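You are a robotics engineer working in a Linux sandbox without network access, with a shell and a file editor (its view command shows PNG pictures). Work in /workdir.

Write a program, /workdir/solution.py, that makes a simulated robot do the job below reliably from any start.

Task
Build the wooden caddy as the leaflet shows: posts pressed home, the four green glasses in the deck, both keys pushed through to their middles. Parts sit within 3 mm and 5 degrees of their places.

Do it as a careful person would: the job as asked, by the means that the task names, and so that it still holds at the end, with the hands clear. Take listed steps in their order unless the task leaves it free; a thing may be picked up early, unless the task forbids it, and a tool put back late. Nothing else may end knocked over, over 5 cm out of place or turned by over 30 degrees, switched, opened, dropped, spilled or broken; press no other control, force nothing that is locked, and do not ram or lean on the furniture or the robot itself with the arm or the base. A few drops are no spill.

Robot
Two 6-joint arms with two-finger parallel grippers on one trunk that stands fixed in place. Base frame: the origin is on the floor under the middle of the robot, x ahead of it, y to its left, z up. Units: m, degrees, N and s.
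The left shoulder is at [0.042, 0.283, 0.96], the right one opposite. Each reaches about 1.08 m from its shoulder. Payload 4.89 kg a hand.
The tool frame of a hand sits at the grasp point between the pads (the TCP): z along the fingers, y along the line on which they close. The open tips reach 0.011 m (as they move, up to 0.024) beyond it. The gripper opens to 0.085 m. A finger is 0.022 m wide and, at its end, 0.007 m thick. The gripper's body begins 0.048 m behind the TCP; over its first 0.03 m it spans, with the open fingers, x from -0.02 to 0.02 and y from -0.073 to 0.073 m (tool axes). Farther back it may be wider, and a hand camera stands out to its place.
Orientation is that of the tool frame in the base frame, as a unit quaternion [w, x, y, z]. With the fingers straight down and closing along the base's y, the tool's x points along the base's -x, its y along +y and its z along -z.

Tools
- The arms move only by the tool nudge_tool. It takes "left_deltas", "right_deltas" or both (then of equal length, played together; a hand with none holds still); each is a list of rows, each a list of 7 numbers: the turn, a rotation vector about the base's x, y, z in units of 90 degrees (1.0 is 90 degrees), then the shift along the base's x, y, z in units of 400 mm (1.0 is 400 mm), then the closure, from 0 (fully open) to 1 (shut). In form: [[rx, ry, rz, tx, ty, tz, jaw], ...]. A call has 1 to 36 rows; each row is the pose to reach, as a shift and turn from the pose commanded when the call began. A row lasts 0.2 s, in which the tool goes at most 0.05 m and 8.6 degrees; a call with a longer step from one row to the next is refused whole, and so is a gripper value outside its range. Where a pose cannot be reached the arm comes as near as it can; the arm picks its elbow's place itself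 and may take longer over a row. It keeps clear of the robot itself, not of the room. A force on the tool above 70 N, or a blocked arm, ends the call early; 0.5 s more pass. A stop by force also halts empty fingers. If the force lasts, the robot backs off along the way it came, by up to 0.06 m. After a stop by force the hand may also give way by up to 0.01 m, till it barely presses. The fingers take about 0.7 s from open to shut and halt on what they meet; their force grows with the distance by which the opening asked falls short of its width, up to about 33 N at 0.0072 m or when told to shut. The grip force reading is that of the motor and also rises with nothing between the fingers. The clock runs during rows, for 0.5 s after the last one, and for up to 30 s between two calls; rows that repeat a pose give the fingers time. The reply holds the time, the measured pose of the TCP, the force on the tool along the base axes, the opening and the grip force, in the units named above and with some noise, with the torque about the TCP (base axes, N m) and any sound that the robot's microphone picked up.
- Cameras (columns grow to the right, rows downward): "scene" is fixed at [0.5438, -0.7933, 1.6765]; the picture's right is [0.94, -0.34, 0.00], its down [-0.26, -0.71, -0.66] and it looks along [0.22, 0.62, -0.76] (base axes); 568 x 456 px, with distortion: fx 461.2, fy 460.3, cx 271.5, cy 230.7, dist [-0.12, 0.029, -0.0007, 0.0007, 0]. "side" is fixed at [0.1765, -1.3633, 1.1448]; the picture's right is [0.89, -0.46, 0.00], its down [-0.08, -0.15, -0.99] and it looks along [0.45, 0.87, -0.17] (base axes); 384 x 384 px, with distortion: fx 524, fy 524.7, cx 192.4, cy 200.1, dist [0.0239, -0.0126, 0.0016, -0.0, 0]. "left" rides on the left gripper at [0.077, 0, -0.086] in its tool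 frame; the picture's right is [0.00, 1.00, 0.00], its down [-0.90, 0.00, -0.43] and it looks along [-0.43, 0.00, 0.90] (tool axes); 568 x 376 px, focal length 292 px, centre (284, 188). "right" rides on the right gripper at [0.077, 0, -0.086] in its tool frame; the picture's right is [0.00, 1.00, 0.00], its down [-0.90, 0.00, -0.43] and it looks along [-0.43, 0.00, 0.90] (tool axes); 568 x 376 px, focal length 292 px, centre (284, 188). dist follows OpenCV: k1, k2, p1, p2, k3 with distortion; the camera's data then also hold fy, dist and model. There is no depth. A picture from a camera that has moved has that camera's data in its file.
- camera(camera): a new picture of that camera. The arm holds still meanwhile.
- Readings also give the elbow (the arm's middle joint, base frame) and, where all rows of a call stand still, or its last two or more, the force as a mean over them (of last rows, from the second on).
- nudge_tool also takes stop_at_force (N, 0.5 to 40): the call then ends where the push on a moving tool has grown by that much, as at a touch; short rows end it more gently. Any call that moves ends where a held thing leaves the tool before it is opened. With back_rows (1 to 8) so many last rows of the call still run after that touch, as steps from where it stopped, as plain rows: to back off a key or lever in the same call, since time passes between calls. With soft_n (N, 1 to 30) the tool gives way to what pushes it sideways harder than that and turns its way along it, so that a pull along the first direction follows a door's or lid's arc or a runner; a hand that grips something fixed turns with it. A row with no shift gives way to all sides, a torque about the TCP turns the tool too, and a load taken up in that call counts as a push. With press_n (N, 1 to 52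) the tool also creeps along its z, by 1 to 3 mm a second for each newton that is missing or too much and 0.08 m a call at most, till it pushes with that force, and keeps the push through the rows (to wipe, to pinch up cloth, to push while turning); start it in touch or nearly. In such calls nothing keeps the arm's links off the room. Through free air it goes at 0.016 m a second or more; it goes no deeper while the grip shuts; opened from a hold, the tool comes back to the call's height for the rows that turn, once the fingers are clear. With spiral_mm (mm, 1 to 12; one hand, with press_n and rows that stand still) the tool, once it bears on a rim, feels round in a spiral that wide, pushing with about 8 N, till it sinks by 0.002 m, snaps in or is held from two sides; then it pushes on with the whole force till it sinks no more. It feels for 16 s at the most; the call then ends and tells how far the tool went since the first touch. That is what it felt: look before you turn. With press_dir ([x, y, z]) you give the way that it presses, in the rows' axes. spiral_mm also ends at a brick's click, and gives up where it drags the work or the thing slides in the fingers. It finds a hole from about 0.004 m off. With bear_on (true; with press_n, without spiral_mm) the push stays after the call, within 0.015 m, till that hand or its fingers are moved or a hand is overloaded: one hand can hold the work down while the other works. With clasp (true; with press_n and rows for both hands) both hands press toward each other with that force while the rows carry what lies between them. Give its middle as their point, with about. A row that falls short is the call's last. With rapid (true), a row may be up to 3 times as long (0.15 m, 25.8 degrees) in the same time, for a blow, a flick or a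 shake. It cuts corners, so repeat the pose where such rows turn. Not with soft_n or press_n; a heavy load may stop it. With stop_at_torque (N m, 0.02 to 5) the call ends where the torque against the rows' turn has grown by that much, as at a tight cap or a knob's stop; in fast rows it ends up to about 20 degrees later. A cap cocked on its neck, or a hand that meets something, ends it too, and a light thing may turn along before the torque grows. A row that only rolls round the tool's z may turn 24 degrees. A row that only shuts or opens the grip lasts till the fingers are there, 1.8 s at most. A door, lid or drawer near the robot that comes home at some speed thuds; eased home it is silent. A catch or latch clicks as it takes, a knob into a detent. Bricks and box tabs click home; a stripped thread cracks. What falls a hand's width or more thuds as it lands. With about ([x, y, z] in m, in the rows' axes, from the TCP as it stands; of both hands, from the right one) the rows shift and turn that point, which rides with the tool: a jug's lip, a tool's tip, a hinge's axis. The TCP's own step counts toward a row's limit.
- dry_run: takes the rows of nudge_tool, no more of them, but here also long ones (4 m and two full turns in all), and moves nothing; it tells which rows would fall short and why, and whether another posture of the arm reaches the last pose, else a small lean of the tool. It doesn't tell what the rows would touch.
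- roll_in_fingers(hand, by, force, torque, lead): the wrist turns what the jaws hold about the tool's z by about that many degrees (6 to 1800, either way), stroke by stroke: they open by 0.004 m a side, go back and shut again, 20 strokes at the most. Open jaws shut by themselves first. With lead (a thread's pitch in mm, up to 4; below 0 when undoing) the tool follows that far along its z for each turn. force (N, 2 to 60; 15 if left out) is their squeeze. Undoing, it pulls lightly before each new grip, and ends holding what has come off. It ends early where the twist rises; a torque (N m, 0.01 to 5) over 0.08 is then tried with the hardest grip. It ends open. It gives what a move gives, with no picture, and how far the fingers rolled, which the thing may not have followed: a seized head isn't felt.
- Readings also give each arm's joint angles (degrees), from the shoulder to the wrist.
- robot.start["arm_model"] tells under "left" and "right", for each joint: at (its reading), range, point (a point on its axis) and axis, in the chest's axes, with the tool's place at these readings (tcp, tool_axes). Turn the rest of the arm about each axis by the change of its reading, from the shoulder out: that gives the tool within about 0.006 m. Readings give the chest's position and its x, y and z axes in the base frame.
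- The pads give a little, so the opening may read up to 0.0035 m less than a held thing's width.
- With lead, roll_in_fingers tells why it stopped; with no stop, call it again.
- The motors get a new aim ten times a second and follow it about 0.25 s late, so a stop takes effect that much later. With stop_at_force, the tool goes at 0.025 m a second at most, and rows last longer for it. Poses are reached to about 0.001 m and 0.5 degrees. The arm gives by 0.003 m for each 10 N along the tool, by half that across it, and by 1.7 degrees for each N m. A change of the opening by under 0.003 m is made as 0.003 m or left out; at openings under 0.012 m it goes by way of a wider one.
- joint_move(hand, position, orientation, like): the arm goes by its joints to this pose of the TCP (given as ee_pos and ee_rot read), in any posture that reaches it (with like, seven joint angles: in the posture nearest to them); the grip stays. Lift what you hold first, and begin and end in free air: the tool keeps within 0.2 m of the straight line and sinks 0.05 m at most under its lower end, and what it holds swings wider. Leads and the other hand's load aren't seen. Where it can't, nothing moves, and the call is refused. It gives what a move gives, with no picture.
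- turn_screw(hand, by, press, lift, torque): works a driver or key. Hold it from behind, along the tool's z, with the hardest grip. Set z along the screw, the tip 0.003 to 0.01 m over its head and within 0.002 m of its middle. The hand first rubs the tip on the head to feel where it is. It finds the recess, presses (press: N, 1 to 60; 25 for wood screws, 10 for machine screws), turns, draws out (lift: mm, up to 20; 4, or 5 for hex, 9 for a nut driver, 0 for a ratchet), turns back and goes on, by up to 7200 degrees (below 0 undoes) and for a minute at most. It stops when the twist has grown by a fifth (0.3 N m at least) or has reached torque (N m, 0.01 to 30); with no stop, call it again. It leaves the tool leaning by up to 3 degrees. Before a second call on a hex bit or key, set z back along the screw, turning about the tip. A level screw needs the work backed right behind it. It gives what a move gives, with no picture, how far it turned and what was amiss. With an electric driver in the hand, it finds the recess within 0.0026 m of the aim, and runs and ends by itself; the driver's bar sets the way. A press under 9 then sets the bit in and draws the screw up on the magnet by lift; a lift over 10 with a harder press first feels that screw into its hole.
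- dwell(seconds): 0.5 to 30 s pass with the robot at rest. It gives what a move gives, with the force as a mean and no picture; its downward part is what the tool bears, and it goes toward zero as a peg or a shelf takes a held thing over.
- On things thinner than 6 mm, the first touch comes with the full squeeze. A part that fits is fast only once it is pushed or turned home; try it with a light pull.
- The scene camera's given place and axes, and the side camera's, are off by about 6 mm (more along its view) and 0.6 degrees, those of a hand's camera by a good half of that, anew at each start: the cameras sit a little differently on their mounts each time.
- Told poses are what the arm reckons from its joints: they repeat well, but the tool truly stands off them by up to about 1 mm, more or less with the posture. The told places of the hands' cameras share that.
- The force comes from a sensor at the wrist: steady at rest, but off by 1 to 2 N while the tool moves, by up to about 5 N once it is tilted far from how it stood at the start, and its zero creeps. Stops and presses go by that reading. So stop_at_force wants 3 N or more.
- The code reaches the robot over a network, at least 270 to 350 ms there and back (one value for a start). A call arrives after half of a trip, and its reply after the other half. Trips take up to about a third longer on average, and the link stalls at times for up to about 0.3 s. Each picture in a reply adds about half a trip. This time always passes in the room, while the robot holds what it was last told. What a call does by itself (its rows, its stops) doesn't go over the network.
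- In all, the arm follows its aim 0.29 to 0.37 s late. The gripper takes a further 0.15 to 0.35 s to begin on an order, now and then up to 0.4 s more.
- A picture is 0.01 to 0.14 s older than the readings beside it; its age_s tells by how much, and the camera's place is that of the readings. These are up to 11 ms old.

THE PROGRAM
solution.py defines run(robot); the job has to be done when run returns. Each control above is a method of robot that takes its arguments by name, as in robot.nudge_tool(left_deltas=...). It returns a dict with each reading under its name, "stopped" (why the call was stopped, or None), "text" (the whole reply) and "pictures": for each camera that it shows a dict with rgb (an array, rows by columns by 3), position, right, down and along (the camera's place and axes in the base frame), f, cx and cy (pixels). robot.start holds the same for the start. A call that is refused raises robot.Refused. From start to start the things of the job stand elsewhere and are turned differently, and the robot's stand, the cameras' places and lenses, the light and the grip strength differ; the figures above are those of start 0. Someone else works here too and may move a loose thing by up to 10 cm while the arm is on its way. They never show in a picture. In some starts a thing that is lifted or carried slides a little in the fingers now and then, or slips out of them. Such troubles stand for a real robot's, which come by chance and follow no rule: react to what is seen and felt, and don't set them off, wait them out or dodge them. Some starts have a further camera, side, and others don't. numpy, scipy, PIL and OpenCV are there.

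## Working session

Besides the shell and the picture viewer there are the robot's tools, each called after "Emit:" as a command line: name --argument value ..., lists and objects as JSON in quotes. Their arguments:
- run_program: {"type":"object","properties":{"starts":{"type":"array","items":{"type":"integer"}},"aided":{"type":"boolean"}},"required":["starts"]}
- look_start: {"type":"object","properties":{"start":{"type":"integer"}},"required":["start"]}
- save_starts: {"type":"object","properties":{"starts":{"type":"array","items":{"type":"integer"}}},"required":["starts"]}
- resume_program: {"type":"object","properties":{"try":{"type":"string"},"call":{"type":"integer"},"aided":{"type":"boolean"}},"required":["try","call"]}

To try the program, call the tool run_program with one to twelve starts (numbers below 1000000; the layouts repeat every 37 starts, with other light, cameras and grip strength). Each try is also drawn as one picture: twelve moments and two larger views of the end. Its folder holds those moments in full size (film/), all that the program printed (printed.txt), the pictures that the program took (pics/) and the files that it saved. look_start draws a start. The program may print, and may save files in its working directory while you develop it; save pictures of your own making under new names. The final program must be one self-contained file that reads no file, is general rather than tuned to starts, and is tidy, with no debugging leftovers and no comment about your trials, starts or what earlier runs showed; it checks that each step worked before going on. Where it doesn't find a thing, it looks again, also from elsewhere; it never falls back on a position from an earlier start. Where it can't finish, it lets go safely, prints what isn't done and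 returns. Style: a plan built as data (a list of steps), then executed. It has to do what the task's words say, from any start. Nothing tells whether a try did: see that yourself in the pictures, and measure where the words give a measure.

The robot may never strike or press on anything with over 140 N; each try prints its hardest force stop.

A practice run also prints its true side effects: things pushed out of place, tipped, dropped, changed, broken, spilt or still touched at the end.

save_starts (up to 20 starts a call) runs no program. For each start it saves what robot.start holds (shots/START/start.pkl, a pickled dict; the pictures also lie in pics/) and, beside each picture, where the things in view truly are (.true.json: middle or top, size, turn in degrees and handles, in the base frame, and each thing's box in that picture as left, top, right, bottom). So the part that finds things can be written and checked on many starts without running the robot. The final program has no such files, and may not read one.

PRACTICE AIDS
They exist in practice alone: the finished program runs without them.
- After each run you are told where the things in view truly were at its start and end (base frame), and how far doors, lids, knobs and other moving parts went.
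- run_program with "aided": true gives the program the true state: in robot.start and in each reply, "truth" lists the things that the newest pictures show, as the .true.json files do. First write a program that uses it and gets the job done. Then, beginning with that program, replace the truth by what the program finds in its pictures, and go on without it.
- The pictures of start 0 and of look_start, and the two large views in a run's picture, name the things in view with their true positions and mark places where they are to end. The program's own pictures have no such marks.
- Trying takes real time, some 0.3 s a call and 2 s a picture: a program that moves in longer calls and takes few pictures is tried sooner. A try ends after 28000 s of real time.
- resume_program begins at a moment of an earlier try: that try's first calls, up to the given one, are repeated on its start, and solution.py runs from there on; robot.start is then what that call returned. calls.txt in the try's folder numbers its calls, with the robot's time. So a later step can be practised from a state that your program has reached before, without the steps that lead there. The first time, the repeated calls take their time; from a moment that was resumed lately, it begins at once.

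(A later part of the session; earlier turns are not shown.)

```bash
cd /workdir; cat src/p3_vision.py
```

```text
# ------------------------------------------------------------------ pictures

TONES = np.array([[0.33, 0.33, 0.33], [0.9, 0, -0.9], [0.7, -1.4, 0.7]], np.float32)
DIRECTIONS = 8
# Ellipses (middle, half axes) of redness and yellowness in percent, counted from the board's grey.
COLOURS = {"grey": [((0, 0), (4, 4))],
           "wood": [((31, 20), (9, 13)), ((16, 6), (9, 5))],  # plain and with a sheen
           "pale": [((9, 17), (4, 6))],
           "green": [((-4, 3.5), (4, 2.2)), ((12, 11), (8, 8))]}  # before the board and before wood


def ramp(values, low, high):
    return np.clip((values - low) / (high - low), 0, 1)


def saturate(contrast):
    return contrast ** 3 / (contrast ** 3 + 0.55 ** 3)


def direction_bin(vectors):
    return np.round(azimuth_of(vectors) * DIRECTIONS / 180).astype(int) % DIRECTIONS


def sample(image, pixels):
    return cv2.remap(image, pixels.astype(np.float32), None, cv2.INTER_CUBIC, borderMode=cv2.BORDER_REPLICATE)


class Picture:
    """A hand camera's picture with its edges, its colours and what stood in its way."""

    def __init__(self, arm, shot):
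        told = frame(np.transpose([shot["right"], shot["down"], shot["along"]]), shot["position"] - arm.camera_bias)
        self.arm, self.rgb = arm, shot["rgb"]
        self.tool = self.told_tool = told @ inverse(CAMERA_MOUNT)
        self.focal, self.centre = shot["f"], np.array([shot["cx"], shot["cy"]]) - 0.5
        self.size = np.array(self.rgb.shape[1::-1])
        self.fingers = [(self.tool, finger_solids(arm.gap)), (arm.other.pose, finger_solids(arm.other.gap))]
        self.other_arm = arm.other.balls(arm.other.pose)
        self.spread_edges = {}

    @property
    def camera(self):
        return self.tool @ self.arm.mount

    @cached_property
    def gradients(self):
        """Slopes of brightness and of two hues along columns and rows, scaled to the noise."""
        tones = cv2.GaussianBlur(self.rgb.astype(np.float32) @ TONES.T, (0, 0), 0.7)
        level = 8 * np.sqrt(cv2.GaussianBlur(tones[..., 0], (0, 0), 8) + 15)[..., None]
        return [cv2.Sobel(tones, cv2.CV_32F, *order) / level for order in ((1, 0), (0, 1))]

    @cached_property
    def hues(self):
        """Redness and yellowness, which shadows leave nearly unchanged."""
        rgb = cv2.GaussianBlur(self.rgb.astype(np.float32), (0, 0), 0.8)
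        return 100 * (rgb[..., :2] - rgb[..., 1:]) / (rgb[..., :2] + rgb[..., 1:] + 12)

    @cached_property
    def open_view(self):
        """Mask of the pixels that show no part of the robot."""
        pixels = grid(*[np.arange(1.5, size, 4) for size in self.size])
        rays = np.column_stack([(pixels - self.centre) / self.focal, np.ones(len(pixels))])
        free = self.sees(apply(self.camera, rays)).reshape(-1, len(np.unique(pixels[:, 1])))
        return cv2.resize(free.T.astype(np.uint8), self.size, interpolation=cv2.INTER_NEAREST) > 0

    def grey(self):
        """The hue that this camera gives to bright colourless things."""
        plain = self.open_view & (norm(self.hues) < 14)
        brightness = self.rgb.mean(-1)
        return np.median(self.hues[plain & (brightness > 0.7 * np.percentile(brightness[plain], 90))], 0)

    def colour(self, name, cells):
        hues = self.hues[cells] - self.arm.grey
        return np.max([ramp(norm((hues - middle) / half), 1.4, 0.8) for middle, half in COLOURS[name]], 0)

    def edges(self, reach):
        """For each direction and pixel, how clear an edge (0 to 255) runs that way within reach pixels."""
        if reach not in self.spread_edges:
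            if reach:
                disc = cv2.getStructuringElement(cv2.MORPH_ELLIPSE, (2 * reach + 1,) * 2)
                maps = [cv2.GaussianBlur(cv2.dilate(plane, disc), (0, 0), 0.7 * reach) for plane in self.edges(0)]
            else:
                across, down = self.gradients
                doubled = ((down - 1j * across) ** 2).sum(-1)
                contrast = np.sqrt(np.abs(doubled)) + 1e-6
                crest = 255 * saturate(contrast) * (contrast / cv2.dilate(contrast, None)) ** 2
                maps = [crest * np.maximum(np.cos(np.angle(doubled) - 2 * np.pi * k / DIRECTIONS), 0) ** 2
                        for k in range(DIRECTIONS)]
            self.spread_edges[reach] = np.array(maps, np.uint8)
        return self.spread_edges[reach]

    def project(self, points):
        local = apply(inverse(self.camera), points)
        return self.centre + self.focal * local[..., :2] / np.maximum(local[..., 2:], MM)

    def inside(self, pixels):
        return ((pixels > 3) & (pixels < self.size - 4)).all(-1)

    def cells(self, pixels):
        whole = np.clip(pixels + 0.5, 0, self.size - 1).astype(int)
        return whole[..., 1], whole[..., 0]

    def sees(self, points, parts=()):
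        """Which points lie in the picture, hidden neither by the robot nor by the parts."""
        eye = self.camera[:3, 3]
        free = self.inside(self.project(points))
        blockers = [(pose, solids, 1.5 * MM) for pose, solids in self.fingers]
        for pose, solids, spare in blockers + [(part.pose, part.shape.solids, -0.4 * MM) for part in parts]:
            if len(solids) and free.any():
                back, (middles, halves) = inverse(pose), np.swapaxes(solids, 0, 1)[:, :, None]
                free[free] = ~box_blocks((middles, halves + spare), apply(back, eye), apply(back, points[free])).any(0)
        free[free] = ~balls_block(*self.other_arm, eye, points[free])
        return free

    def bare(self, points, part):
        """Which sight lines pass by this part and by all other parts, down to the board or the table."""
        rays = unit(points - self.camera[:3, 3])
        missed = part.distance(points + np.linspace(-0.05, 0.05, 15)[:, None, None] * rays).min(0) > MM
        return missed & self.sees(points + rays, self.arm.room.known(but=[self.arm.room.board]))

    def outline(self, part):
        """The part's edge points in sight, with their tangents and inward ways (base axes)."""
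        points, tangents, inward = part.shape.outline(apply(inverse(part.pose), self.camera[:3, 3]))
        points = apply(part.pose, points)
        seen = self.sees(points, [part, *self.arm.room.known(but=[part])])
        return points[seen], rotate(part.pose, tangents[seen]), rotate(part.pose, inward[seen])

    def trace(self, points, tangents):
        pixels = self.project(points)
        return pixels, unit(self.project(points + MM * tangents) - pixels)

    def edge_offsets(self, pixels, normals, reach):
        """Distance (pixels) along each normal to the likeliest edge, and how clear that edge is."""
        steps = np.arange(-2 * reach - 0.5, 2 * reach + 0.6, 0.5)
        probes = pixels[:, None] + steps[:, None] * normals[:, None]
        across, down = (sample(gradient, probes) for gradient in self.gradients)
        cosine, sine = normals.T[..., None, None]
        contrast, skew = norm(across * cosine + down * sine), norm(down * cosine - across * sine)
        before, here, after = contrast[:, :-2], contrast[:, 1:-1], contrast[:, 2:]
        clarity = saturate(here) * ((here > before) & (here >= after) & (here > 2 * skew[:, 1:-1]))
        best = np.arange(len(pixels)), (clarity * here ** 0.3 * np.exp(-0.5 * (steps[1:-1] / reach) ** 2)).argmax(1)
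        fraction = (after - before)[best] / np.maximum((2 * here - before - after)[best], 1e-6)
        return steps[1:-1][best[1]] + np.clip(fraction, -1, 1) / 4, clarity[best]


# ------------------------------------------------------------------ fitting shapes to pictures

def freedom(degrees, millimetres, axes=np.eye(4)):
    """Six steps, one a column, by which a pose may typically be off: turns and shifts along the axes."""
    sizes = np.concatenate([np.radians(np.broadcast_to(degrees, 3)), np.broadcast_to(millimetres, 3) * MM])
    return np.kron(np.eye(2), axes[:3, :3]) * sizes


class Body:
    """Parts that are fitted as one, turning about a pivot, and how far they may be off."""

    def __init__(self, parts, spread, pivot=None):
        self.parts, self.spread = parts, spread
        self.pivot = shift(parts[0].middle if pivot is None else pivot)
        self.local = [inverse(self.pivot) @ part.pose for part in parts]
        self.amounts = np.zeros(6)

    def placed(self, amounts):
        return nudged(self.pivot, amounts @ self.spread.T)

    def move(self, amounts):
        self.amounts = amounts
        for part, local in zip(self.parts, self.local):
            part.pose = self.placed(amounts) @ local

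    def outline(self, picture):
        return np.concatenate([picture.outline(part) for part in self.parts], 1)


def climb(body, pictures, reaches=(4, 2, 1, 0), tries=250):
    """Random search, from coarse to fine, for the pose whose edges the pictures show best."""
    random = np.random.default_rng(0)
    covariance = np.eye(6) * 1.5
    for reach in reaches:
        views = []
        for picture in pictures:
            points, tangents, _ = body.outline(picture)
            thinned = slice(None, None, len(points) // 150 + 1)
            bins = direction_bin(picture.trace(points[thinned], tangents[thinned])[1])
            views.append((picture, apply(inverse(body.placed(body.amounts)), points[thinned]), bins))
        count = sum(len(bins) for _, _, bins in views)
        best = middle = body.amounts
        for _ in range(3 if count else 0):
            amounts = np.vstack([best, middle, random.multivariate_normal(middle, covariance, tries)])
            poses = body.placed(amounts)
            scores = sum(picture.edges(reach)[(bins, *picture.cells(picture.project(apply(poses, points))))].sum(1)
                         for picture, points, bins in views) / (255 * count) - 0.002 * norm(amounts) ** 2
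            elite = amounts[np.argsort(-scores)[:tries // 10]]
            best, middle, covariance = elite[0], elite.mean(0), 0.3 * covariance + 0.7 * np.cov(elite.T)
        body.move(best)


def adjust(bodies, pictures, reaches=(2, 1.5, 1, 1), mounts=False):
    """Least squares fit of the bodies' edges. The first picture fixes the frame; the others may be
    a little off, as the arms' readings are. With mounts, the cameras' mounts are fitted too."""
    arms = list(dict.fromkeys(picture.arm for picture in pictures)) if mounts else []
    columns = {thing: slice(6 * i, 6 * i + 6) for i, thing in enumerate([*bodies, *pictures, *arms])}
    sways = [freedom(0.05, 0.5) * (1 if mounts or i else 0.01) for i in range(len(pictures))]
    amounts = np.zeros(6 * len(columns))
    for body in bodies:
        amounts[columns[body]] = body.amounts
    for picture, sway in zip(pictures, sways):
        amounts[columns[picture]] = np.linalg.solve(sway, step_between(picture.told_tool, picture.tool))
    for arm in arms:
        amounts[columns[arm]] = np.linalg.solve(freedom(0.4, 3), step_between(CAMERA_MOUNT, arm.mount))
    for reach in reaches:
        information, pull = np.eye(len(amounts)), -amounts
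        for (picture, sway), body in itertools.product(zip(pictures, sways), bodies):
            points, tangents, _ = body.outline(picture)
            if not len(points):
                continue
            pixels, ways = picture.trace(points, tangents)
            normals = ways[:, ::-1] * [1, -1]
            offsets, clarity = picture.edge_offsets(pixels, normals, reach)
            camera = picture.camera
            local = apply(inverse(camera), points)
            slope = np.column_stack([normals, -(normals * local[:, :2]).sum(1) / local[:, 2]])
            slope = rotate(camera, slope) * picture.focal / local[:, 2:]

            def effect(pivot, spread):
                return np.hstack([np.cross(points - pivot[:3, 3], slope), slope]) @ spread

            rows = np.zeros((len(points), len(amounts)))
            rows[:, columns[body]] = effect(body.placed(body.amounts), body.spread)
            rows[:, columns[picture]] = -effect(picture.tool, sway)
            if mounts:
                rows[:, columns[picture.arm]] = -effect(camera, freedom(0.4, 3, picture.tool))
            weighted = rows.T * clarity / (1 + (2 * offsets / reach) ** 2)
            information, pull = information + weighted @ rows, pull + weighted @ offsets
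        amounts = amounts + np.linalg.solve(information, pull)
        for body in bodies:
            body.move(amounts[columns[body]])
        for picture, sway in zip(pictures, sways):
            picture.tool = nudged(picture.told_tool, sway @ amounts[columns[picture]])
        for arm in arms:
            arm.mount = nudged(CAMERA_MOUNT, freedom(0.4, 3) @ amounts[columns[arm]])


def likeness(part, pictures):
    """How well (0 to 1) the pictures bear out the part's lengthwise edges, cross edges and colour."""
    edges, lengthwise, within, around = [], [], [], [0.0]
    for picture in pictures:
        points, tangents, inward = picture.outline(part)
        pixels, ways = picture.trace(points, tangents)
        edges.extend(picture.edges(1)[(direction_bin(ways), *picture.cells(pixels))] / 255)
        lengthwise.extend(np.abs(tangents @ part.pose[:3, 0]) > 0.9)
        beside = points - 4.5 * MM * inward
        for values, probes in (within, points + 3.5 * MM * inward), (around, beside[picture.bare(beside, part)]):
            values.extend(picture.colour(part.shape.colour, picture.cells(picture.project(probes))))
    if len(edges) < 10:
        return 0.0
    groups = [np.compress(np.equal(lengthwise, kind), edges) for kind in set(lengthwise)]
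    shown = np.average([np.log(group.mean() + 0.01) for group in groups], weights=[len(g) ** 0.5 for g in groups])
    return np.exp(shown) * ramp(np.mean(within), -0.2, 0.5) * ramp(np.mean(around), 1.3, 0.2)


def fit(part, pictures, spread, reaches=(4, 2, 1, 0)):
    body = Body([part], spread)
    climb(body, pictures, reaches)
    adjust([body], pictures)


def calibrate(parts, pictures):
    """Finds how the cameras sit on the hands, from pictures of the same flat parts from several sides."""
    for picture in pictures:
        kit = Body(parts, freedom(0.3, 4), picture.camera[:3, 3])
        climb(kit, [picture], (6, 3, 1))
        picture.tool = kit.pivot @ inverse(kit.placed(kit.amounts)) @ picture.tool
        kit.move(np.zeros(6))
    bodies = [Body([part], freedom((0.05, 0.05, 2), (5, 5, 1))) for part in parts]
    adjust(bodies, pictures, (4, 3, 3, 2, 1.5, 1, 1), mounts=True)


# ------------------------------------------------------------------ searching

CELL = 3 * MM


def top_view(pictures, colour, corner, counts):
    """Maps of a level plane as the pictures show it: edges for each direction, and last the colour."""
    points = corner + CELL * grid(range(counts[0]), range(counts[1]), [0])
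    sums, weights = np.zeros((DIRECTIONS + 1, len(points)), np.float32), np.full(len(points), 0.2)
    for picture in pictures:
        pixels = picture.project(points)
        seen = np.flatnonzero(picture.inside(pixels) & picture.open_view[picture.cells(pixels)])
        if len(seen):
            cells = picture.cells(pixels[seen])
            edges = picture.edges(int(np.clip(CELL * picture.focal / (picture.camera[2, 3] - corner[2]), 2, 4)))
            along_x, along_y = (picture.project(points[seen] + MM * axis) - pixels[seen] for axis in (X, Y))
            for k, way in enumerate(heading(np.arange(DIRECTIONS) * 180 / DIRECTIONS)):
                sums[k, seen] += edges[(direction_bin(way[0] * along_x + way[1] * along_y), *cells)] / 255
            sums[-1, seen] += picture.colour(colour, cells)
            weights[seen] += 1
    return ((sums + 0.06) / weights).astype(np.float32).reshape(-1, *counts)


def proposals(shape, stance, level, pictures, region):
    """The likeliest poses of a shape in a stance, anywhere in the region (least and most x and y)."""
    points, tangents, inward = shape.outline(apply(inverse(stance), 9 * Z))
    points, tangents, inward = apply(stance, points), rotate(stance, tangents), rotate(stance, inward)
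    chosen = np.flatnonzero((np.abs(points[:, 2] - level) < 2.5 * MM) | (shape is GLASS and stance[2, 0] < 0.5))
    chosen = chosen[np.abs(tangents[chosen, 2]) < 0.7]
    chosen = chosen[np.linspace(0, len(chosen) - 1, 64).astype(int)]
    points, tangents, within = points[chosen], tangents[chosen], (points + 4.5 * MM * inward)[chosen[::3]]
    radius = norm(points[:, :2]).max()
    rim, (rows, columns) = int(radius / CELL) + 3, np.ceil((region[1] - region[0]) / CELL).astype(int)
    maps = top_view(pictures, shape.colour, np.array([*(region[0] - rim * CELL), level]),
                    (rows + 2 * rim, columns + 2 * rim))

    def mean_at(planes, places):
        total = np.zeros((rows, columns), np.float32)
        for plane, (i, j) in zip(planes, rim + np.round(places[:, :2] / CELL).astype(int)):
            total += maps[plane, i:i + rows, j:j + columns]
        return total / len(places)

    is_round = shape is GLASS and stance[2, 0] > 0.5
    yaws = turn(Z, np.linspace(0, 360, 1 if is_round else 4 * int(min(radius / CELL, 36)), endpoint=False))
    best, best_yaw = np.zeros((rows, columns), np.float32), np.zeros((rows, columns), int)
    for index, yaw in enumerate(yaws):
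        score = (mean_at(direction_bin(rotate(yaw, tangents)), rotate(yaw, points))
                 * ramp(mean_at([-1] * len(within), rotate(yaw, within)), -0.3, 0.7))
        best_yaw[score > best] = index
        best = np.maximum(best, score)
    peaks = np.argwhere((best == cv2.dilate(best, np.ones((7, 7)))) & (best > 0.25))
    peaks = peaks[np.argsort(-best[tuple(peaks.T)])[:30]]
    return [shift([*(region[0] + CELL * peak), 0]) @ yaws[best_yaw[tuple(peak)]] @ stance for peak in peaks]


def rests(part, room, leeway):
    """Whether the part would be borne on both sides of its middle without sticking in anything."""
    skin = apply(part.pose, np.vstack([part.shape.skin * [1, share, share] for share in (1, 0.5, 0)]))
    gaps = np.min([skin[:, 2] - room.table, *(other.distance(skin) for other in room.known(but=[part]))], 0)
    bearings = (skin[gaps < leeway] - part.middle)[:, :2] @ part.pose[:2, 0]
    return abs(gaps.min()) < leeway and bearings.min() < leeway and bearings.max() > -leeway


def share_seen(part, picture):
    facing = part.shape.outline(apply(inverse(part.pose), picture.camera[:3, 3]))[0]
    return len(picture.outline(part)[0]) / len(facing)


def showing(part, pictures):
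    """The nearest few of the pictures that show most of the part."""
    shares = np.array([share_seen(part, picture) for picture in pictures])
    good = [picture for picture, share in zip(pictures, shares) if share > max(0.4, 0.6 * shares.max())]
    return sorted(good, key=lambda picture: norm(picture.camera[:3, 3] - part.middle))[:4]


def end_for_end(pose):
    return nudged(pose, np.array([0, 0, np.pi, 0, 0, 0]))


def settled(part, pictures, lean):
    """The likeness and the pose of a resting part after a fit in which it may lean by some degrees."""
    axes = turn(Z, azimuth_of(part.pose[:3, 0]))
    fit(part, pictures, freedom((lean, lean, 0.16 / part.shape.half[0]), (3, 3, lean), axes))
    return likeness(part, pictures), part.pose


def candidates(shape, room, pictures, region, floor, lean):
    """Fitted poses, with their likeness, of such parts resting at about the height of that floor."""
    found = []
    for stance, level in shape.stances:
        poses = proposals(shape, shift(floor * Z) @ stance, floor + level, pictures, region)
        poses = [pose for pose in poses if rests(Part(shape, pose), room, (3 + 3 * lean) * MM)][:6]
        if shape is GLASS and stance[2, 0] < 0.5:
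            poses += [end_for_end(pose) for pose in poses]
        for pose in poses:
            part = Part(shape, pose)
            views = showing(part, pictures)
            if views:
                found.append(settled(part, views, lean))
    return found
```

```bash
cd /workdir; cat src/p4_scout.py; cat dev/hooks.py
```

```text
# ------------------------------------------------------------------ finding the parts

SURE, LIKELY, POSSIBLE = 0.5, 0.38, 0.28  # degrees of likeness
SEARCH_ORDER = DECK, BASE, POST, HANDLE, KEY, GLASS
FLOORS = 9, 19, 0, 29, 63  # mm above the table: board, strips, table, base, fitted deck
# Views for each arm's half of the board: along it, across it, distance, azimuth and dip.
SURVEY = [(0.3, 0.11, 0.3, 0, 90), (0.3, -0.07, 0.3, 0, 90), (0.14, 0.03, 0.24, 0, 55),
          (0.12, 0.05, 0.24, -90, 55), (0.2, 0.03, 0.24, 90, 70), (0.0, 0.05, 0.22, -30, 80)]
SWEEP = [(0.33, -0.07), (0.33, 0.13), (0.07, 0.13), (0.07, -0.1), (-0.15, 0.03), (-0.37, -0.07), (-0.37, 0.13)]


def leftward(pose):
    return pose if pose[1, 0] > 0 else pose @ turn(Z, 180)


class Scout:
    """Moves the hand cameras about to find the board and the loose parts."""

    def __init__(self, room, arms):
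        self.room, self.arms = room, arms

    def on_board(self, along, across):
        return apply(self.room.board.pose, np.array([along, across, 0.015]))

    def look_at(self, point, distance, sights):
        """Pictures of the point by the nearer hand, along those of the sight lines that it can get near."""
        arm = min(self.arms, key=lambda arm: norm(arm.foot - point))
        arm.other.park()
        arm.set_gap(FULL_GAP)
        pictures = []
        for sight in np.atleast_2d(sights):
            with contextlib.suppress(Trouble):
                pictures.append(arm.view(point, distance, sight))
        return pictures

    def plausible(self, shape, found, least):
        """The found poses over that likeness which could be further parts, the best first."""
        poses = []
        for value, pose in sorted(found, key=lambda entry: -entry[0]):
            apart = all(Part(shape, other).distance(pose[:3, 3]) > 0 for other in poses)
            if value > least and apart and rests(Part(shape, pose), self.room, 3 * MM):
                note("plausible", shape.name, least, value, pose)
                poses.append(pose)
        return poses

    def accept(self, shape, found, least):
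        for part, pose in zip(self.room.missing(shape), self.plausible(shape, found, least)):
            part.pose = pose

    def examine(self, part, lean):
        """The likeness and the pose of a doubtful find, as close views from three sides show them."""
        pictures = self.look_at(part.middle, 0.18, heading((-75, 0, 75), -55))
        if not pictures:
            return 0.0, part.pose
        return max((settled(Part(part.shape, pose), pictures, lean) for pose in (part.pose, end_for_end(part.pose))),
                   key=lambda entry: entry[0])

    def spot(self, shape, pictures, lean=0.3, sure=SURE):
        """Gives the missing parts of this shape the poses that the pictures, or closer ones, bear out."""
        corners = np.array([self.on_board(*corner)[:2] for corner in grid((-0.57, 0.48), (-0.21, 0.29))])
        region = np.array([corners.min(0), corners.max(0)])
        found = []
        for floors in FLOORS[:3], FLOORS[3:]:
            if self.room.missing(shape):
                for floor in floors:
                    found += candidates(shape, self.room, pictures, region, self.room.table + floor * MM, lean)
                self.accept(shape, found, sure)
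        examined = []
        for pose in self.plausible(shape, found, POSSIBLE)[:len(self.room.missing(shape)) + 2]:
            if self.room.missing(shape):
                examined.append(self.examine(Part(shape, pose), lean))
                note("examined", shape.name, *examined[-1])
                self.accept(shape, examined, sure)
        self.accept(shape, examined, LIKELY)

    def find_board(self):
        for ahead, aside in (0.62, 0.2), (0.7, 0.28), (0.5, 0.24):
            pictures = []
            for arm in self.arms:
                arm.go(shift([ahead, arm.sign * aside, 1.15]) @ turn(Y, 12) @ DOWN)
                pictures.append(arm.look())
                arm.grey = pictures[-1].grey()
            stance, level = BOARD.stances[0]
            for pose in proposals(BOARD, shift(TABLE_HEIGHT * Z) @ stance, TABLE_HEIGHT + level, pictures,
                                  np.array([[0.4, -0.3], [1.0, 0.3]]))[:1]:
                self.room.board.pose = leftward(pose)
                calibrate([self.room.board], pictures)
                note("board", likeness(self.room.board, pictures), self.room.board.pose)
                for shape in DECK, BASE, POST, HANDLE:
                    self.spot(shape, pictures, sure=POSSIBLE)
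                if len(self.room.known()) > 3:
                    return pictures
            self.room.forget()
        raise Trouble("the work board with the wooden parts is not to be seen")

    def survey(self):
        """Looks the board over from several sides, calibrates the cameras and finds the parts."""
        self.room.forget()
        pictures = self.find_board()
        for arm in self.arms:
            arm.other.park()
            for along, across, distance, azimuth, dip in SURVEY:
                point, azimuth = self.on_board(arm.sign * along, across), arm.sign * azimuth
                with contextlib.suppress(Trouble):
                    pictures.append(arm.view(point, distance, heading(azimuth, -dip), -azimuth))
        wooden = self.room.known(but=[self.room.board])
        calibrate(wooden, pictures)
        fit(self.room.board, pictures, freedom((0.02, 0.02, 0.5), (3, 3, 1)))
        for part in wooden:
            if likeness(part, showing(part, pictures)) < SURE:
                part.lose()
        for shape in SEARCH_ORDER:
            self.spot(shape, pictures)

    def search(self):
        """Looks for the missing parts where they were last, then all over the board and around it."""
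        self.room.wary = True
        last = [np.array([*part.last_seen[:2], self.room.table + 0.02])
                for part in self.room.missing() if part.last_seen is not None]
        everywhere = [self.on_board(*point) for point in SWEEP]
        pictures = []
        for points, sights in (last, heading((-70, 70), -65)), (everywhere, -Z), (everywhere, heading(0, -55)):
            if points and self.room.missing():
                note("search", len(points), [part.shape.name for part in self.room.missing()])
                pictures += [picture for point in points for picture in self.look_at(point, 0.28, sights)]
                for shape in SEARCH_ORDER:
                    self.spot(shape, pictures, lean=3)
        self.room.wary = False




# ---- DEV HOOKS
import pickle as _pk, time as _tm, traceback as _tb, os as _os
_LOG=[];_N=[0]
def _fmt(w):
    if isinstance(w,np.ndarray):
        if w.shape==(4,4): return 'p%s x%s z%s'%(_fmt((w[:3,3]*1000)),_fmt(w[:3,0]),_fmt(w[:3,2]))
        if w.shape==(6,): return '<%s|%s>'%(_fmt(np.degrees(w[:3]))[1:-1],_fmt(w[3:]*1000)[1:-1])
        return '['+' '.join(_fmt(x) for x in w)+']'
    if isinstance(w,(list,tuple)): return '['+' '.join(_fmt(x) for x in w)+']'
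    if isinstance(w,(float,np.floating)): return '%.1f'%w if abs(w)>=10 else '%.2f'%w if abs(w)>=.1 or abs(w)<.005 else '%.3f'%w
    return str(w)
def note(*words):
    line='#%d '%_N[0]+' '.join(_fmt(w) for w in words)
    if _os.environ.get('REPLAY'): _print(line)
    else:
        with open('notes.txt','a') as f: f.write(line+'\n')
import builtins as _b
_print=_b.print
def print(*a):
    if not _os.environ.get('REPLAY'): _print(*a)
    note('PRINT',*a)
class _Rec:
    def __init__(s,r):
        s.r=r;s.start=r.start;s.Refused=r.Refused;s.f=open('rec.pkl','wb');_pk.dump(dict(r.start),s.f)
    def __getattr__(s,n):
        def call(**k):
            o=getattr(s.r,n)(**k);_N[0]+=1;_pk.dump((n,k,dict(o)),s.f);s.f.flush()
            t=o['text']
            if 'heard' in t: note('HEARD',t[t.index('heard'):][:60].split('\n')[0])
            if o['stopped'] and 'stop_at_force' not in k: note('STOPPED',o['stopped'])
            if 'out of reach' in t: note('REACH')
            return o
        return call
_STATE=None;_CP={}
def checkpoint(job,label):
    P=job.room.parts
    d=dict(board=job.room.board.pose,wary=job.room.wary,parts=[{k:v for k,v in vars(p).items() if k!='shape'} for p in P],fitted={PLACES.index(s):P.index(p) for s,p in job.caddy.fitted.items()},label=label,
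      arms=[dict({k:getattr(a,k) for k in('aim','opening','mount','grey','grip','source','pose','gap','force')},load=P.index(a.load) if a.load else None) for a in job.arms])
    note('CHECKPOINT',label)
    if not _os.environ.get('REPLAY'): _CP[_N[0]]=d;_pk.dump(_CP,open('cp.pkl','wb'))
def restore(robot,d):
    job=Job(robot);P=job.room.parts;job.room.board.pose=d['board'];job.room.wary=d['wary']
    for p,v in zip(P,d['parts']): vars(p).update(v)
    job.caddy.fitted.update({PLACES[i]:P[j] for i,j in d['fitted'].items()});job.label=d['label']
    for a,v in zip(job.arms,d['arms']): vars(a).update(v);a.load=None if v['load'] is None else P[v['load']]
    return job
def resumed(job):
    for step in PLAN[[s.name for s in PLAN].index(job.label):]:
        if not job.carry_out(step): break
_run=run
def run(robot):
    t=_tm.time();c=_tm.process_time()
    try:
        if _STATE:
            import base64
            st,d,n=_pk.loads(base64.b64decode(_STATE));r=_Rec(robot);r.start=st;_N[0]=n;resumed(restore(r,d))
        else: _run(_Rec(robot))
    except Exception: print(_tb.format_exc()[-900:])
    note('END real %.0f cpu %.0f'%(_tm.time()-t,_tm.process_time()-c))
```

```bash
cd /workdir; cat src/p5_caddy.py
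```

```text
# ------------------------------------------------------------------ the caddy and its places

@dataclass
class Kind:
    """How parts of one shape are gripped and put in. Lengths in mm, angles in degrees."""
    shape: object
    holds: tuple  # where along it the fingers may close, the best first
    depths: tuple  # how far the finger tips may reach past its axis, the best first
    tilts: tuple  # least, best and most lean of the hand toward the part's +x end
    rolls: int  # how many turns about its length leave it the same
    reversible: bool  # whether its two ends are alike
    way: np.ndarray  # the direction in which it goes in, in the axes of the caddy's base
    travel: float  # from its first touch to its seat
    leeway: float  # how far from its seat it may seem to be in the end
    focus: float  # where the other hand looks meanwhile: so far before the seat
    sight: tuple  # and from where: distance, azimuth and dip

    @cached_property
    def symmetries(self):
        turns = turn(X, np.arange(self.rolls) * 360 / self.rolls)
        return np.concatenate([turns, turn(Z, 180) @ turns]) if self.reversible else turns


POSTS = Kind(POST, holds=(10, 20, 0, 30, -15), depths=(6, 3, 0, -2), tilts=(10, 35, 65), rolls=2, reversible=False,
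             way=-Z, travel=13, leeway=3, focus=-65, sight=(200, 35, 40))
DECKS = Kind(DECK, holds=(0, 12, -12, 25, -25, 45, -45), depths=(11, 8, 5, 2), tilts=(-30, 0, 30), rolls=2,
             reversible=True, way=-Z, travel=133, leeway=2.5, focus=110, sight=(250, 35, 40))
GLASSES = Kind(GLASS, holds=(18, 10, 0, -10, -17), depths=(9, 5, 2), tilts=(0, 90, 180), rolls=24, reversible=False,
               way=-Z, travel=34, leeway=3, focus=20, sight=(200, 35, 40))
HANDLES = Kind(HANDLE, holds=(0, 15, -15, 30, -30, 50, -50), depths=(12, 9, 6, 3), tilts=(-40, 0, 40), rolls=2,
               reversible=True, way=-Z, travel=37, leeway=2.5, focus=20, sight=(250, 35, 40))
KEYS = Kind(KEY, holds=(-26, -24, -28), depths=(5, 3, 1, -1, -3), tilts=(-60, -30, 0), rolls=4, reversible=True,
            way=-Y, travel=39, leeway=2.2, focus=20, sight=(160, 85, 25))


@dataclass(eq=False)
class Place:
    """Where a part belongs: along the caddy's base and above its middle (mm), and how it is turned."""
    kind: Kind
    along: float
    height: float
    attitude: np.ndarray

    @property
    def seats(self):
        """All the equally good poses of the part, in the axes of the base."""
        return shift(np.array([self.along, 0, self.height]) * MM) @ self.attitude @ self.kind.symmetries


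class Caddy:
    """The base and the parts fitted to it so far."""

    def __init__(self):
        self.base, self.fitted = Part(BASE), {}

    def settle(self):
        """Lets the base's x point to the left, and the fitted parts follow the base."""
        self.base.pose = leftward(self.base.pose)
        for part in self.fitted.values():
            part.pose = self.base.pose @ part.seat

    def add(self, place, part, seat):
        part.seat, self.fitted[place] = seat, part
        self.settle()

    def remove(self, place):
        self.fitted.pop(place).seat = None

    def lose(self):
        for part in self.base, *self.fitted.values():
            part.lose()

    def body(self, scale=1, rock=0.05, but=None):
        """The base with its posts, free to slide a little and to rock by so many degrees."""
        posts = [part for part in self.fitted.values() if part.shape is POST and part is not but]
        return Body([self.base, *posts],
                    freedom((rock, 0.05, 0.4 * scale), (1.2 * scale, 1.2 * scale, 0.4 + rock / 2), self.base.pose))

    def way(self, place):
        return rotate(self.base.pose, place.kind.way)

    def before(self, place, distance):
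        """The shift from the seat back along the way in."""
        return shift(-distance * self.way(place))

    def shortfall(self, place, part):
        """How far the part still has to go along the way in."""
        return (apply(self.base.pose, place.seats[0, :3, 3]) - part.middle) @ self.way(place)

    def engages(self, place, part):
        """Whether the part is somewhere on its way in."""
        short = self.shortfall(place, part)
        there = self.before(place, short) @ self.base.pose @ place.seats[0]
        return (abs(short) < (place.kind.travel + 2) * MM and norm(there[:3, 3] - part.middle) < 6 * MM
                and abs(there[:3, 0] @ part.pose[:3, 0]) > 0.95)

    def retreat(self, place):
        """From the seat to where the part is held to be measured."""
        return -(place.kind.travel * MM + HOVER) * self.way(place)


# ------------------------------------------------------------------ choosing grips

APPROACH = shift(-0.06 * Z)  # from a grip back along the fingers
LIFT = shift(0.04 * Z)
HOVER = 0.025  # how far from its first touch a part is held to be measured
LET_GO = 7 * MM  # how much wider the fingers open to let go
OPENINGS = (24, 3), (14, 3), (7, 2), (2, 0.5), (-2, 0)  # mm: wider than the part by, and spare beyond that


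def grasps(kind, pose):
    """Tool poses (in the part's axes) that grip a part lying in that pose, and how poor each is."""
    least, best, most = kind.tilts
    hold, depth, tilt, side = grid(kind.holds, kind.depths, np.arange(least, most + 1, 5), (0, 180)).T
    poses = (shift(np.outer(hold * MM, X)) @ turn(Y, tilt) @ DOWN @ turn(Z, side)
             @ shift(np.outer(depth * MM - tip_reach(kind.shape.width), Z)))
    costs = np.abs(hold - kind.holds[0]) / 40 + (kind.depths[0] - depth) / 8 + ((tilt - best) / 35) ** 2
    if kind is POSTS:
        costs += side / 90  # the camera should face the tenon
    poses, costs = (kind.symmetries[:, None] @ poses).reshape(-1, 4, 4), np.tile(costs, len(kind.symmetries))
    slant = np.abs(poses[:, :3, 1] @ pose[2, :3])
    usable = (slant < slant.min() + 0.1) & (poses[:, :3, 2] @ pose[2, :3] < -0.3)
    return poses[usable], costs[usable]


def strain(arm, poses):
    """A cost that grows toward the limits of the arm's reach."""
    slack = arm.slack(poses)
    return np.where((slack > 1) & (poses[..., 2, 2] < -0.15), np.exp(-np.maximum(slack, 0) / 8), np.inf)


def passage(tools, retreat):
    """For tool poses at a target: poses on the way there from its retreat, and on the way off."""
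    return np.stack([*(shift(share * retreat) @ tools for share in np.linspace(0, 1, 4)),
                     tools @ shift(-0.025 * Z), tools @ APPROACH], -3)


def can_follow(arm, paths, part, margin=1.5 * MM):
    return arm.clearance(paths, part.shape.width + LET_GO, [part], 0.01).min(-1) > margin


def openings(arm, part, tools):
    """For each tool pose, the first of OPENINGS with which it can close in on the part; else -1."""
    choices = np.full(len(tools), -1)
    for index, (wider, spare) in enumerate(np.array(OPENINGS) * MM):
        todo = choices < 0
        if todo.any():
            way_in = tools[todo, None] @ shift(np.outer([0, -0.012, -0.03, -0.06], Z))
            free = np.minimum(arm.clearance(way_in, part.shape.width + wider + spare, enough=0.01).min(-1),
                              arm.clearance(tools[todo], part.shape.width + min(wider, 0), [part], 0.01))
            choices[todo] = np.where(free > min(spare, 1.2 * MM), index, -1)
    return choices


@dataclass
class Grip:
    cost: float
    arm: Arm
    part: Part
    grasp: np.ndarray  # the tool's pose in the part's axes
    opening: float
    target: np.ndarray  # where the part can be brought with it


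def better_grip(best, arm, part, kind, targets, retreat):
    """The best grip so far, or a better one with which this arm can bring this part to a target."""
    local, costs = grasps(kind, part.pose)
    picks = part.pose @ local
    costs = costs + strain(arm, picks) + strain(arm, picks @ APPROACH) + strain(arm, LIFT @ picks)
    for tried in arm.tried:
        costs += np.exp(-norm(step_between(tried, picks) / np.repeat([0.4, 0.02], 3)))
    local, picks, costs = (values[np.isfinite(costs)] for values in (local, picks, costs))
    paths = passage(targets @ local[:, None], retreat)
    rolls = arm.solve(picks)[0][:, None, 5], arm.solve(paths[:, :, 0])[0][..., 5]
    costs = (costs[:, None] + strain(arm, paths[:, :, [0, 3, 5]]).sum(-1) + norm(arm.foot - part.middle)
             + (np.abs(rolls[0]) / 2 + np.abs(rolls[0] - rolls[1])) / 300)
    order = np.argsort(costs, None)[:np.isfinite(costs).sum()]
    choices = {}
    for first in range(0, len(order), 40):
        rows, columns = np.unravel_index(order[first:first + 40], costs.shape)
        if best and best.cost < costs[rows[0], columns[0]] + 0.05:
            break
        new = list(set(rows) - set(choices))
        choices.update(zip(new, openings(arm, part, picks[new])))
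        rows, columns = np.compress([choices[row] >= 0 for row in rows], [rows, columns], 1)
        for row, column in np.compress(can_follow(arm, paths[rows, columns], part), [rows, columns], 1).T:
            cost, opening = costs[row, column] + 0.3 * choices[row], part.shape.width + OPENINGS[choices[row]][0] * MM
            if not best or cost < best.cost:
                best = Grip(cost, arm, part, local[row], opening, targets[column])
    return best


def best_grip(arms, parts, kind, targets, retreat):
    best = None
    for arm, part in sorted(itertools.product(arms, parts), key=lambda pair: norm(pair[0].foot - pair[1].middle)):
        best = better_grip(best, arm, part, kind, targets, retreat)
    note("grip", best and best.cost)
    return best


def free_spots(room, part):
    """Poses in which the part could rest on the board with room around it, the best first."""
    along, across, yaw = grid(np.arange(-0.28, 0.29, 0.04), np.arange(-0.08, 0.13, 0.04), (0, 90, 180, 270)).T
    spots = shift(np.column_stack([along, across, np.full(len(yaw), 4.5 * MM)])) @ turn(Z, yaw)
    poses = (room.board.pose @ spots @ part.shape.stances[0][0])[::4 if part.shape is GLASS else 1]
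    skins = apply(poses, part.shape.skin)
    space = np.min([other.distance(skins).min(-1) for other in room.known(but=[part, room.board])], 0)
    order = np.argsort(0.1 * norm(poses[:, :3, 3] - part.middle) - np.minimum(space, 0.07))
    return [pose for pose in poses[order[space[order] > 0.02]] if rests(Part(part.shape, pose), room, MM)]


def best_seat(arm, caddy, place):
    """The seat, out of the equal ones, that suits the arm's present grip best."""
    tools = caddy.base.pose @ place.seats @ inverse(arm.grip)
    if caddy.engages(place, arm.load):
        return place.seats[norm(step_between(arm.pose, tools)).argmin()]
    paths = passage(tools, caddy.retreat(place))
    costs = strain(arm, paths).sum(-1) / 2 + np.abs(arm.solve(tools)[0][:, 5] - arm.solve(arm.aim)[0][5]) / 300
    costs[~can_follow(arm, paths, arm.load, MM)] = np.inf
    if np.isinf(costs.min()):
        raise Trouble(f"the {arm.load.shape.name} cannot be fitted with this grip")
    return place.seats[costs.argmin()]
```

```bash
cd /workdir; cat src/p6_job.py
```

```text
# ------------------------------------------------------------------ the work

class Job:
    """The actions that the plan's steps name. Each may be repeated after a Trouble."""

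    def __init__(self, robot):
        self.room, self.caddy = Room(), Caddy()
        self.room.parts = [self.caddy.base, *(Part(place.kind.shape) for place in PLACES)]
        self.arms = left, right = Arm(robot, "left", self.room), Arm(robot, "right", self.room)
        left.other, right.other = right, left
        self.scout = Scout(self.room, self.arms)
        self.snapped = set()

    # --- picking up and putting down

    def find(self, place):
        """Makes sure that the base, and a part for the place, are known."""
        def lacking():
            shapes = [BASE] if place in self.caddy.fitted else [BASE, place.kind.shape]
            return [shape.name for shape in shapes if not self.room.loose(shape)]

        if self.room.wary or lacking():
            self.scout.search()
        if lacking():
            raise Trouble(f"the {lacking()[0]} is not to be found")
        self.caddy.settle()

    def grip_for(self, place, parts):
        return best_grip(self.arms, parts, place.kind, self.caddy.base.pose @ place.seats, self.caddy.retreat(place))

    def fetch(self, place):
        """Takes hold of a part for the place, if need be of one stuck on its way in. Returns the arm."""
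        parts = self.room.loose(place.kind.shape)
        stuck = [part for part in parts if self.caddy.engages(place, part)]
        grip = self.grip_for(place, stuck or parts) or self.move_clear(place, parts)
        self.take(grip)
        if not stuck:
            grip.arm.line(LIFT @ grip.arm.aim, 0.008)
        return grip.arm

    def move_clear(self, place, parts):
        """Moves one of the parts to a spot where it can be gripped for its place. Returns that grip."""
        for part in parts:
            for spot in [] if self.caddy.engages(place, part) else free_spots(self.room, part)[:8]:
                grip = best_grip(self.arms, [part], place.kind, spot @ place.kind.symmetries, LIFT[:3, 3])
                if grip:
                    pose, part.pose = part.pose, grip.target
                    onward, part.pose = self.grip_for(place, [part]), pose
                    if onward:
                        self.take(grip)
                        grip.arm.line(LIFT @ grip.arm.aim, 0.008)
                        self.put_down(grip.arm, grip.target)
                        return onward
        for part in parts:
            part.lose()
        raise Trouble(f"no hand can get a grip on the {place.kind.shape.name}")

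    def take(self, grip):
        """Looks at the part from close by and shuts the fingers on it."""
        arm, part, grasp, gap = grip.arm, grip.part, grip.grasp, grip.opening
        arm.tried.append(part.pose @ grasp)
        arm.other.park()
        arm.set_gap(FULL_GAP)
        arm.go(part.pose @ grasp @ APPROACH)
        picture = arm.look()
        before = part.pose
        fit(part, [picture], freedom((0.3, 0.3, 0.05 / part.shape.half[0]), (1.5, 1.5, 0.4)))
        note("pick", arm.side, part.shape.name, likeness(part, [picture]), step_between(before, part.pose), part.pose @ grasp, gap)
        if likeness(part, [picture]) < (POSSIBLE if part.shape in (GLASS, KEY) else SURE):
            part.lose()
            raise Trouble(f"the {part.shape.name} is not where it was")
        goal = part.pose @ grasp
        arm.set_gap(gap)
        arm.line(goal @ shift(-0.045 * Z), 0.008)
        blocked = arm.line(goal, 0.004, rest=1, stop_at_force=8)["stopped"]
        if not blocked:
            arm.set_gap(0)
        note("gap", arm.gap, blocked)
        if blocked or not arm.holds(part.shape):
            arm.set_gap(gap)
            arm.line(goal @ APPROACH, 0.008)
            part.lose()
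            raise Trouble(f"the fingers did not get round the {part.shape.name}")
        arm.load, arm.grip, arm.source = part, inverse(grasp), part.pose

    def put_down(self, arm, pose):
        part, goal = arm.load, pose @ inverse(arm.grip)
        arm.other.park()
        arm.go(LIFT @ goal)
        arm.line(shift(-3 * MM * Z) @ goal, 0.003, rest=1, stop_at_force=6)
        part.pose = pose
        self.release(arm)

    @staticmethod
    def release(arm):
        arm.load = None
        arm.set_gap(min(arm.gap + LET_GO, FULL_GAP))
        arm.line(arm.aim @ APPROACH, 0.008)
        arm.set_gap(FULL_GAP)

    # --- measuring

    def watch(self, arm, place):
        """A picture of the place from the arm's own side."""
        distance, azimuth, dip = place.kind.sight
        focus = self.caddy.before(place, place.kind.focus * MM) @ self.caddy.base.pose @ place.seats[0]
        arm.set_gap(FULL_GAP)
        return arm.view(focus[:3, 3], distance * MM, heading(-arm.sign * azimuth, -dip))

    def measure(self, arm, pictures):
        """Finds how the load lies in the fingers and where the caddy stands, as this arm reckons."""
        part, base, tool = arm.load, self.caddy.base, pictures[0].tool
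        stand, results, before = base.pose, [], arm.grip
        wobble = 2 if part.shape is GLASS else 0.4
        for scale in 1, 3:
            part.pose, base.pose = tool @ arm.grip, stand
            self.caddy.settle()
            slip = freedom((wobble, 3 * scale, wobble), (2.5 * scale, 0.5, 2.5 * scale), tool)
            bodies = [Body([part], slip, apply(tool, 0.012 * Z)), self.caddy.body(scale)]
            for body in bodies:
                climb(body, pictures, (4 * scale, 3, 1, 0))
            adjust(bodies, pictures)
            values = np.array([likeness(part, pictures), likeness(base, pictures)])
            results.append((values.sum() - 0.02 * scale, values, part.pose, base.pose))
        _, values, part.pose, base.pose = max(results, key=lambda result: result[0])
        note("measure", [r[1] for r in results], step_between(before, inverse(pictures[0].tool) @ part.pose), step_between(stand, base.pose))
        self.caddy.settle()
        if values[1] < LIKELY:
            self.caddy.lose()
            raise Trouble("the caddy is not where it was")
        if values[0] < POSSIBLE:
            raise Trouble(f"the {part.shape.name} lies askew in the fingers")
        arm.grip = inverse(pictures[0].tool) @ part.pose

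    def gauge(self, place, part, guesses, pictures):
        """Fits the part together with the caddy, which may be rocked. Leaves the part as it would
        lie in the caddy at rest, and returns its likeness."""
        base, stand = self.caddy.base, self.caddy.base.pose
        around = self.caddy.body(rock=1.5, but=part)
        climb(around, pictures)
        self.caddy.settle()
        results = []
        for guess in guesses:
            part.pose = guess
            body = Body([part], freedom(1.5, 1 + 2.5 * np.abs(place.kind.way), stand))
            climb(body, pictures)
            adjust([body, around], pictures)
            results.append((likeness(part, pictures) - 0.05 * bool(results), inverse(base.pose) @ part.pose))
        note("gauge", [r[0] for r in results], "caddy", step_between(stand, base.pose))
        value, relative = max(results, key=lambda result: result[0])
        base.pose = stand
        self.caddy.settle()
        part.pose = stand @ relative
        return value

    def confirm(self, place, looks):
        """Checks by sight that the fitted part sits in its place; else it counts as loose again."""
        part, kind = self.caddy.fitted[place], place.kind
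        seat = self.caddy.base.pose @ part.seat
        guesses = [self.caddy.before(place, distance * MM) @ seat for distance in np.linspace(0, kind.travel, 5)]
        for look in looks:
            seen = self.gauge(place, part, guesses, [look(arm) for arm in self.arms]) > LIKELY
            error = step_between(seat, part.pose)
            note("confirm", error)
            if seen and norm(error[3:]) < kind.leeway * MM and np.degrees(norm(error[:3])) < 4:
                self.caddy.settle()
                return
        self.caddy.remove(place)
        if not seen:
            part.lose()
        raise Trouble(f"the {part.shape.name} does not sit in its place")

    # --- fitting

    def lower(self, arm, place, feel):
        """Lets the load down until it bears on something. With feel, it gropes for the hole there."""
        def descend():
            distance = self.caddy.shortfall(place, arm.load) + 3 * MM
            reply = arm.line(self.caddy.before(place, -distance) @ arm.aim, 0.003, rest=1, stop_at_force=8)
            if "snap" in reply["text"]:
                self.snapped.add(place)
            note("slid", self.caddy.shortfall(place, arm.load) / MM, arm.force, bool(reply["stopped"]))
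            return self.caddy.shortfall(place, arm.load) < 3.5 * MM

        if descend():
            return True
        if feel:
            arm.play([arm.aim] * 3, press_n=9, spiral_mm=3, press_dir=[0, 0, -1])
        return feel and descend()

    def thread(self, arm, place):
        """Wiggles the key into its hole and on to its middle. The caddy gives way before a force
        can be felt, so each stage is checked by sight."""
        key = arm.load
        for remaining, speed, wiggle in ((place.kind.travel - 7) * MM, 0.3 * MM, MM), (0, MM, 0.5 * MM):
            distance = self.caddy.shortfall(place, key) - remaining
            arm.line(self.caddy.before(place, -distance) @ arm.aim, speed, wiggle=wiggle, stop_at_force=12)
            held = key.pose
            self.gauge(place, key, [held], [arm.look(), arm.other.look()])
            short, key.pose = self.caddy.shortfall(place, key), held
            note("thread", short / MM, self.caddy.shortfall(place, key) / MM, arm.force)
            if short > remaining + 3 * MM:
                return False
        return True

    def insert(self, arm, place, seat):
        """Lines the load up with its seat by sight and slides it in."""
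        def tool(distance):
            return self.caddy.before(place, distance) @ self.caddy.base.pose @ seat @ inverse(arm.grip)

        part, mouth = arm.load, place.kind.travel * MM
        if not self.caddy.engages(place, part):
            arm.go(tool(mouth + HOVER))
        with arm.reserving(passage(tool(0), self.caddy.retreat(place))):
            beside = self.watch(arm.other, place)
        self.measure(arm, [arm.look(), beside])
        for turn_number in range(4):
            if not can_follow(arm, passage(tool(0), self.caddy.retreat(place)), part, -MM):
                note("cannot follow")
                break
            distance = min(self.caddy.shortfall(place, part), mouth) + 6 * MM
            if place.kind is KEYS and distance > mouth - 6 * MM:
                distance = mouth + 6 * MM
            arm.line(tool(distance + 6 * MM), 0.004)
            arm.line(tool(distance), 0.003)
            self.measure(arm, [arm.look(), arm.other.look()])
            arm.line(tool(distance - 4 * MM), 0.002)
            note("entry", step_between(arm.pose, tool(distance - 4 * MM)))
            if self.thread(arm, place) if place.kind is KEYS else self.lower(arm, place, turn_number > 0):
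                return
        way_out = mouth + HOVER - self.caddy.shortfall(place, part)
        arm.line(self.caddy.before(place, way_out) @ arm.aim, 0.004)
        raise Trouble(f"the {part.shape.name} does not go in")

    # --- actions

    def survey(self, _):
        self.scout.survey()

    def fit(self, place):
        """Sees to it that a part sits in the place."""
        looks = [lambda arm: self.watch(arm, place)]
        self.find(place)
        if place not in self.caddy.fitted:
            arm = self.fetch(place)
            part, seat = arm.load, best_seat(arm, self.caddy, place)
            try:
                self.insert(arm, place, seat)
            except Slip as slip:
                if norm((part.last_seen - apply(self.caddy.base.pose, seat[:3, 3]))[:2]) > 0.025:
                    raise
                print(f"{slip} at its place")
            self.release(arm)
            self.caddy.add(place, part, seat)
            looks.insert(0, Arm.look)
        self.confirm(place, looks)

    def press(self, place):
        """Presses the post down with shut finger tips, harder until it is heard to snap home."""
        if place in self.snapped:
            return
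        self.find(place)
        top = apply(self.caddy.fitted[place].pose, POST.half * X)
        leans = cone(-Z, (0.1, 0.2, 0.3))
        poses = pointing(leans, top + 0.015 * Z) @ shift(-tip_reach(0) * Z)
        for arm in sorted(self.arms, key=lambda arm: norm(arm.foot - top)):
            arm.other.park()
            arm.set_gap(0)
            costs = 5 * norm(leans + Z)[:, None] + strain(arm, poses) + 0.2 * norm(poses[..., :3, 1] - arm.aim[:3, 1])
            if arm.take_best(poses, costs, 0.008):
                break
        else:
            raise Trouble("no hand can get above the post")
        heard = arm.line(shift(-0.02 * Z) @ arm.aim, 0.002, rest=1, stop_at_force=4)["text"]
        touches = apply(arm.pose, tip_reach(0) * Z)[2] > top[2] - 3.5 * MM
        note("touch", (apply(arm.pose, tip_reach(0) * Z) - top) / MM, arm.force)
        for force in 25, 40, 52:
            if touches and "snap" not in heard:
                heard += arm.play([arm.aim] * 8, press_n=force, press_dir=[0, 0, -1])["text"]
                note("press", force, arm.force)
        arm.line(LIFT @ arm.aim, 0.008)
        if "snap" not in heard:
            self.fit(place)
            if not touches:
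                raise Trouble("the post was not under the fingers")

    def clear(self, _):
        for arm in self.arms:
            arm.park()

    def carry_out(self, step):
        """Tries the step until it has worked; False if it cannot be done."""
        for arm in self.arms:
            arm.tried = []
        for _ in range(ATTEMPTS):
            checkpoint(self, step.name)
            try:
                for arm in self.arms:
                    if arm.load:
                        self.put_down(arm, arm.source)
                step.action(self, step.place)
                return True
            except Trouble as trouble:
                print(f"{step.name}: {trouble}")
                self.room.wary = True
        return False


# ------------------------------------------------------------------ the plan

@dataclass
class Step:
    name: str
    action: object
    place: Place = None


ATTEMPTS = 8
RIGHT_POST, LEFT_POST = (Place(POSTS, along, 83.5, UPRIGHT) for along in POST_PLACES)
RIGHT_KEY, LEFT_KEY = (Place(KEYS, along, 150.6, turn(Z, -90)) for along in POST_PLACES)
HOLES = [Place(GLASSES, along, 42.5, UPRIGHT) for along in GLASS_PLACES[::-1]]
DECK_PLACE, HANDLE_PLACE = Place(DECKS, 0, 40.5, np.eye(4)), Place(HANDLES, 0, 138.5, np.eye(4))
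PLACES = [RIGHT_POST, LEFT_POST, DECK_PLACE, *HOLES, HANDLE_PLACE, LEFT_KEY, RIGHT_KEY]

PLAN = [
    Step("find the parts", Job.survey),
    Step("stand the right post in the base", Job.fit, RIGHT_POST),
    Step("press the right post home", Job.press, RIGHT_POST),
    Step("stand the left post in the base", Job.fit, LEFT_POST),
    Step("press the left post home", Job.press, LEFT_POST),
    Step("lower the deck over the posts", Job.fit, DECK_PLACE),
    *[Step(f"put glass {number} in the deck", Job.fit, hole) for number, hole in enumerate(HOLES, 1)],
    Step("lay the handle on the posts", Job.fit, HANDLE_PLACE),
    Step("push the left key through", Job.fit, LEFT_KEY),
    Step("push the right key through", Job.fit, RIGHT_KEY),
    Step("check the left key again", Job.fit, LEFT_KEY),
    Step("take the hands away", Job.clear),
]


def run(robot):
    job = Job(robot)
    for index, step in enumerate(PLAN):
        if not job.carry_out(step):
            job.carry_out(PLAN[-1])
            print("Not done:", "; ".join(left.name for left in PLAN[index:]))
            return
    print("The caddy is built.")
```

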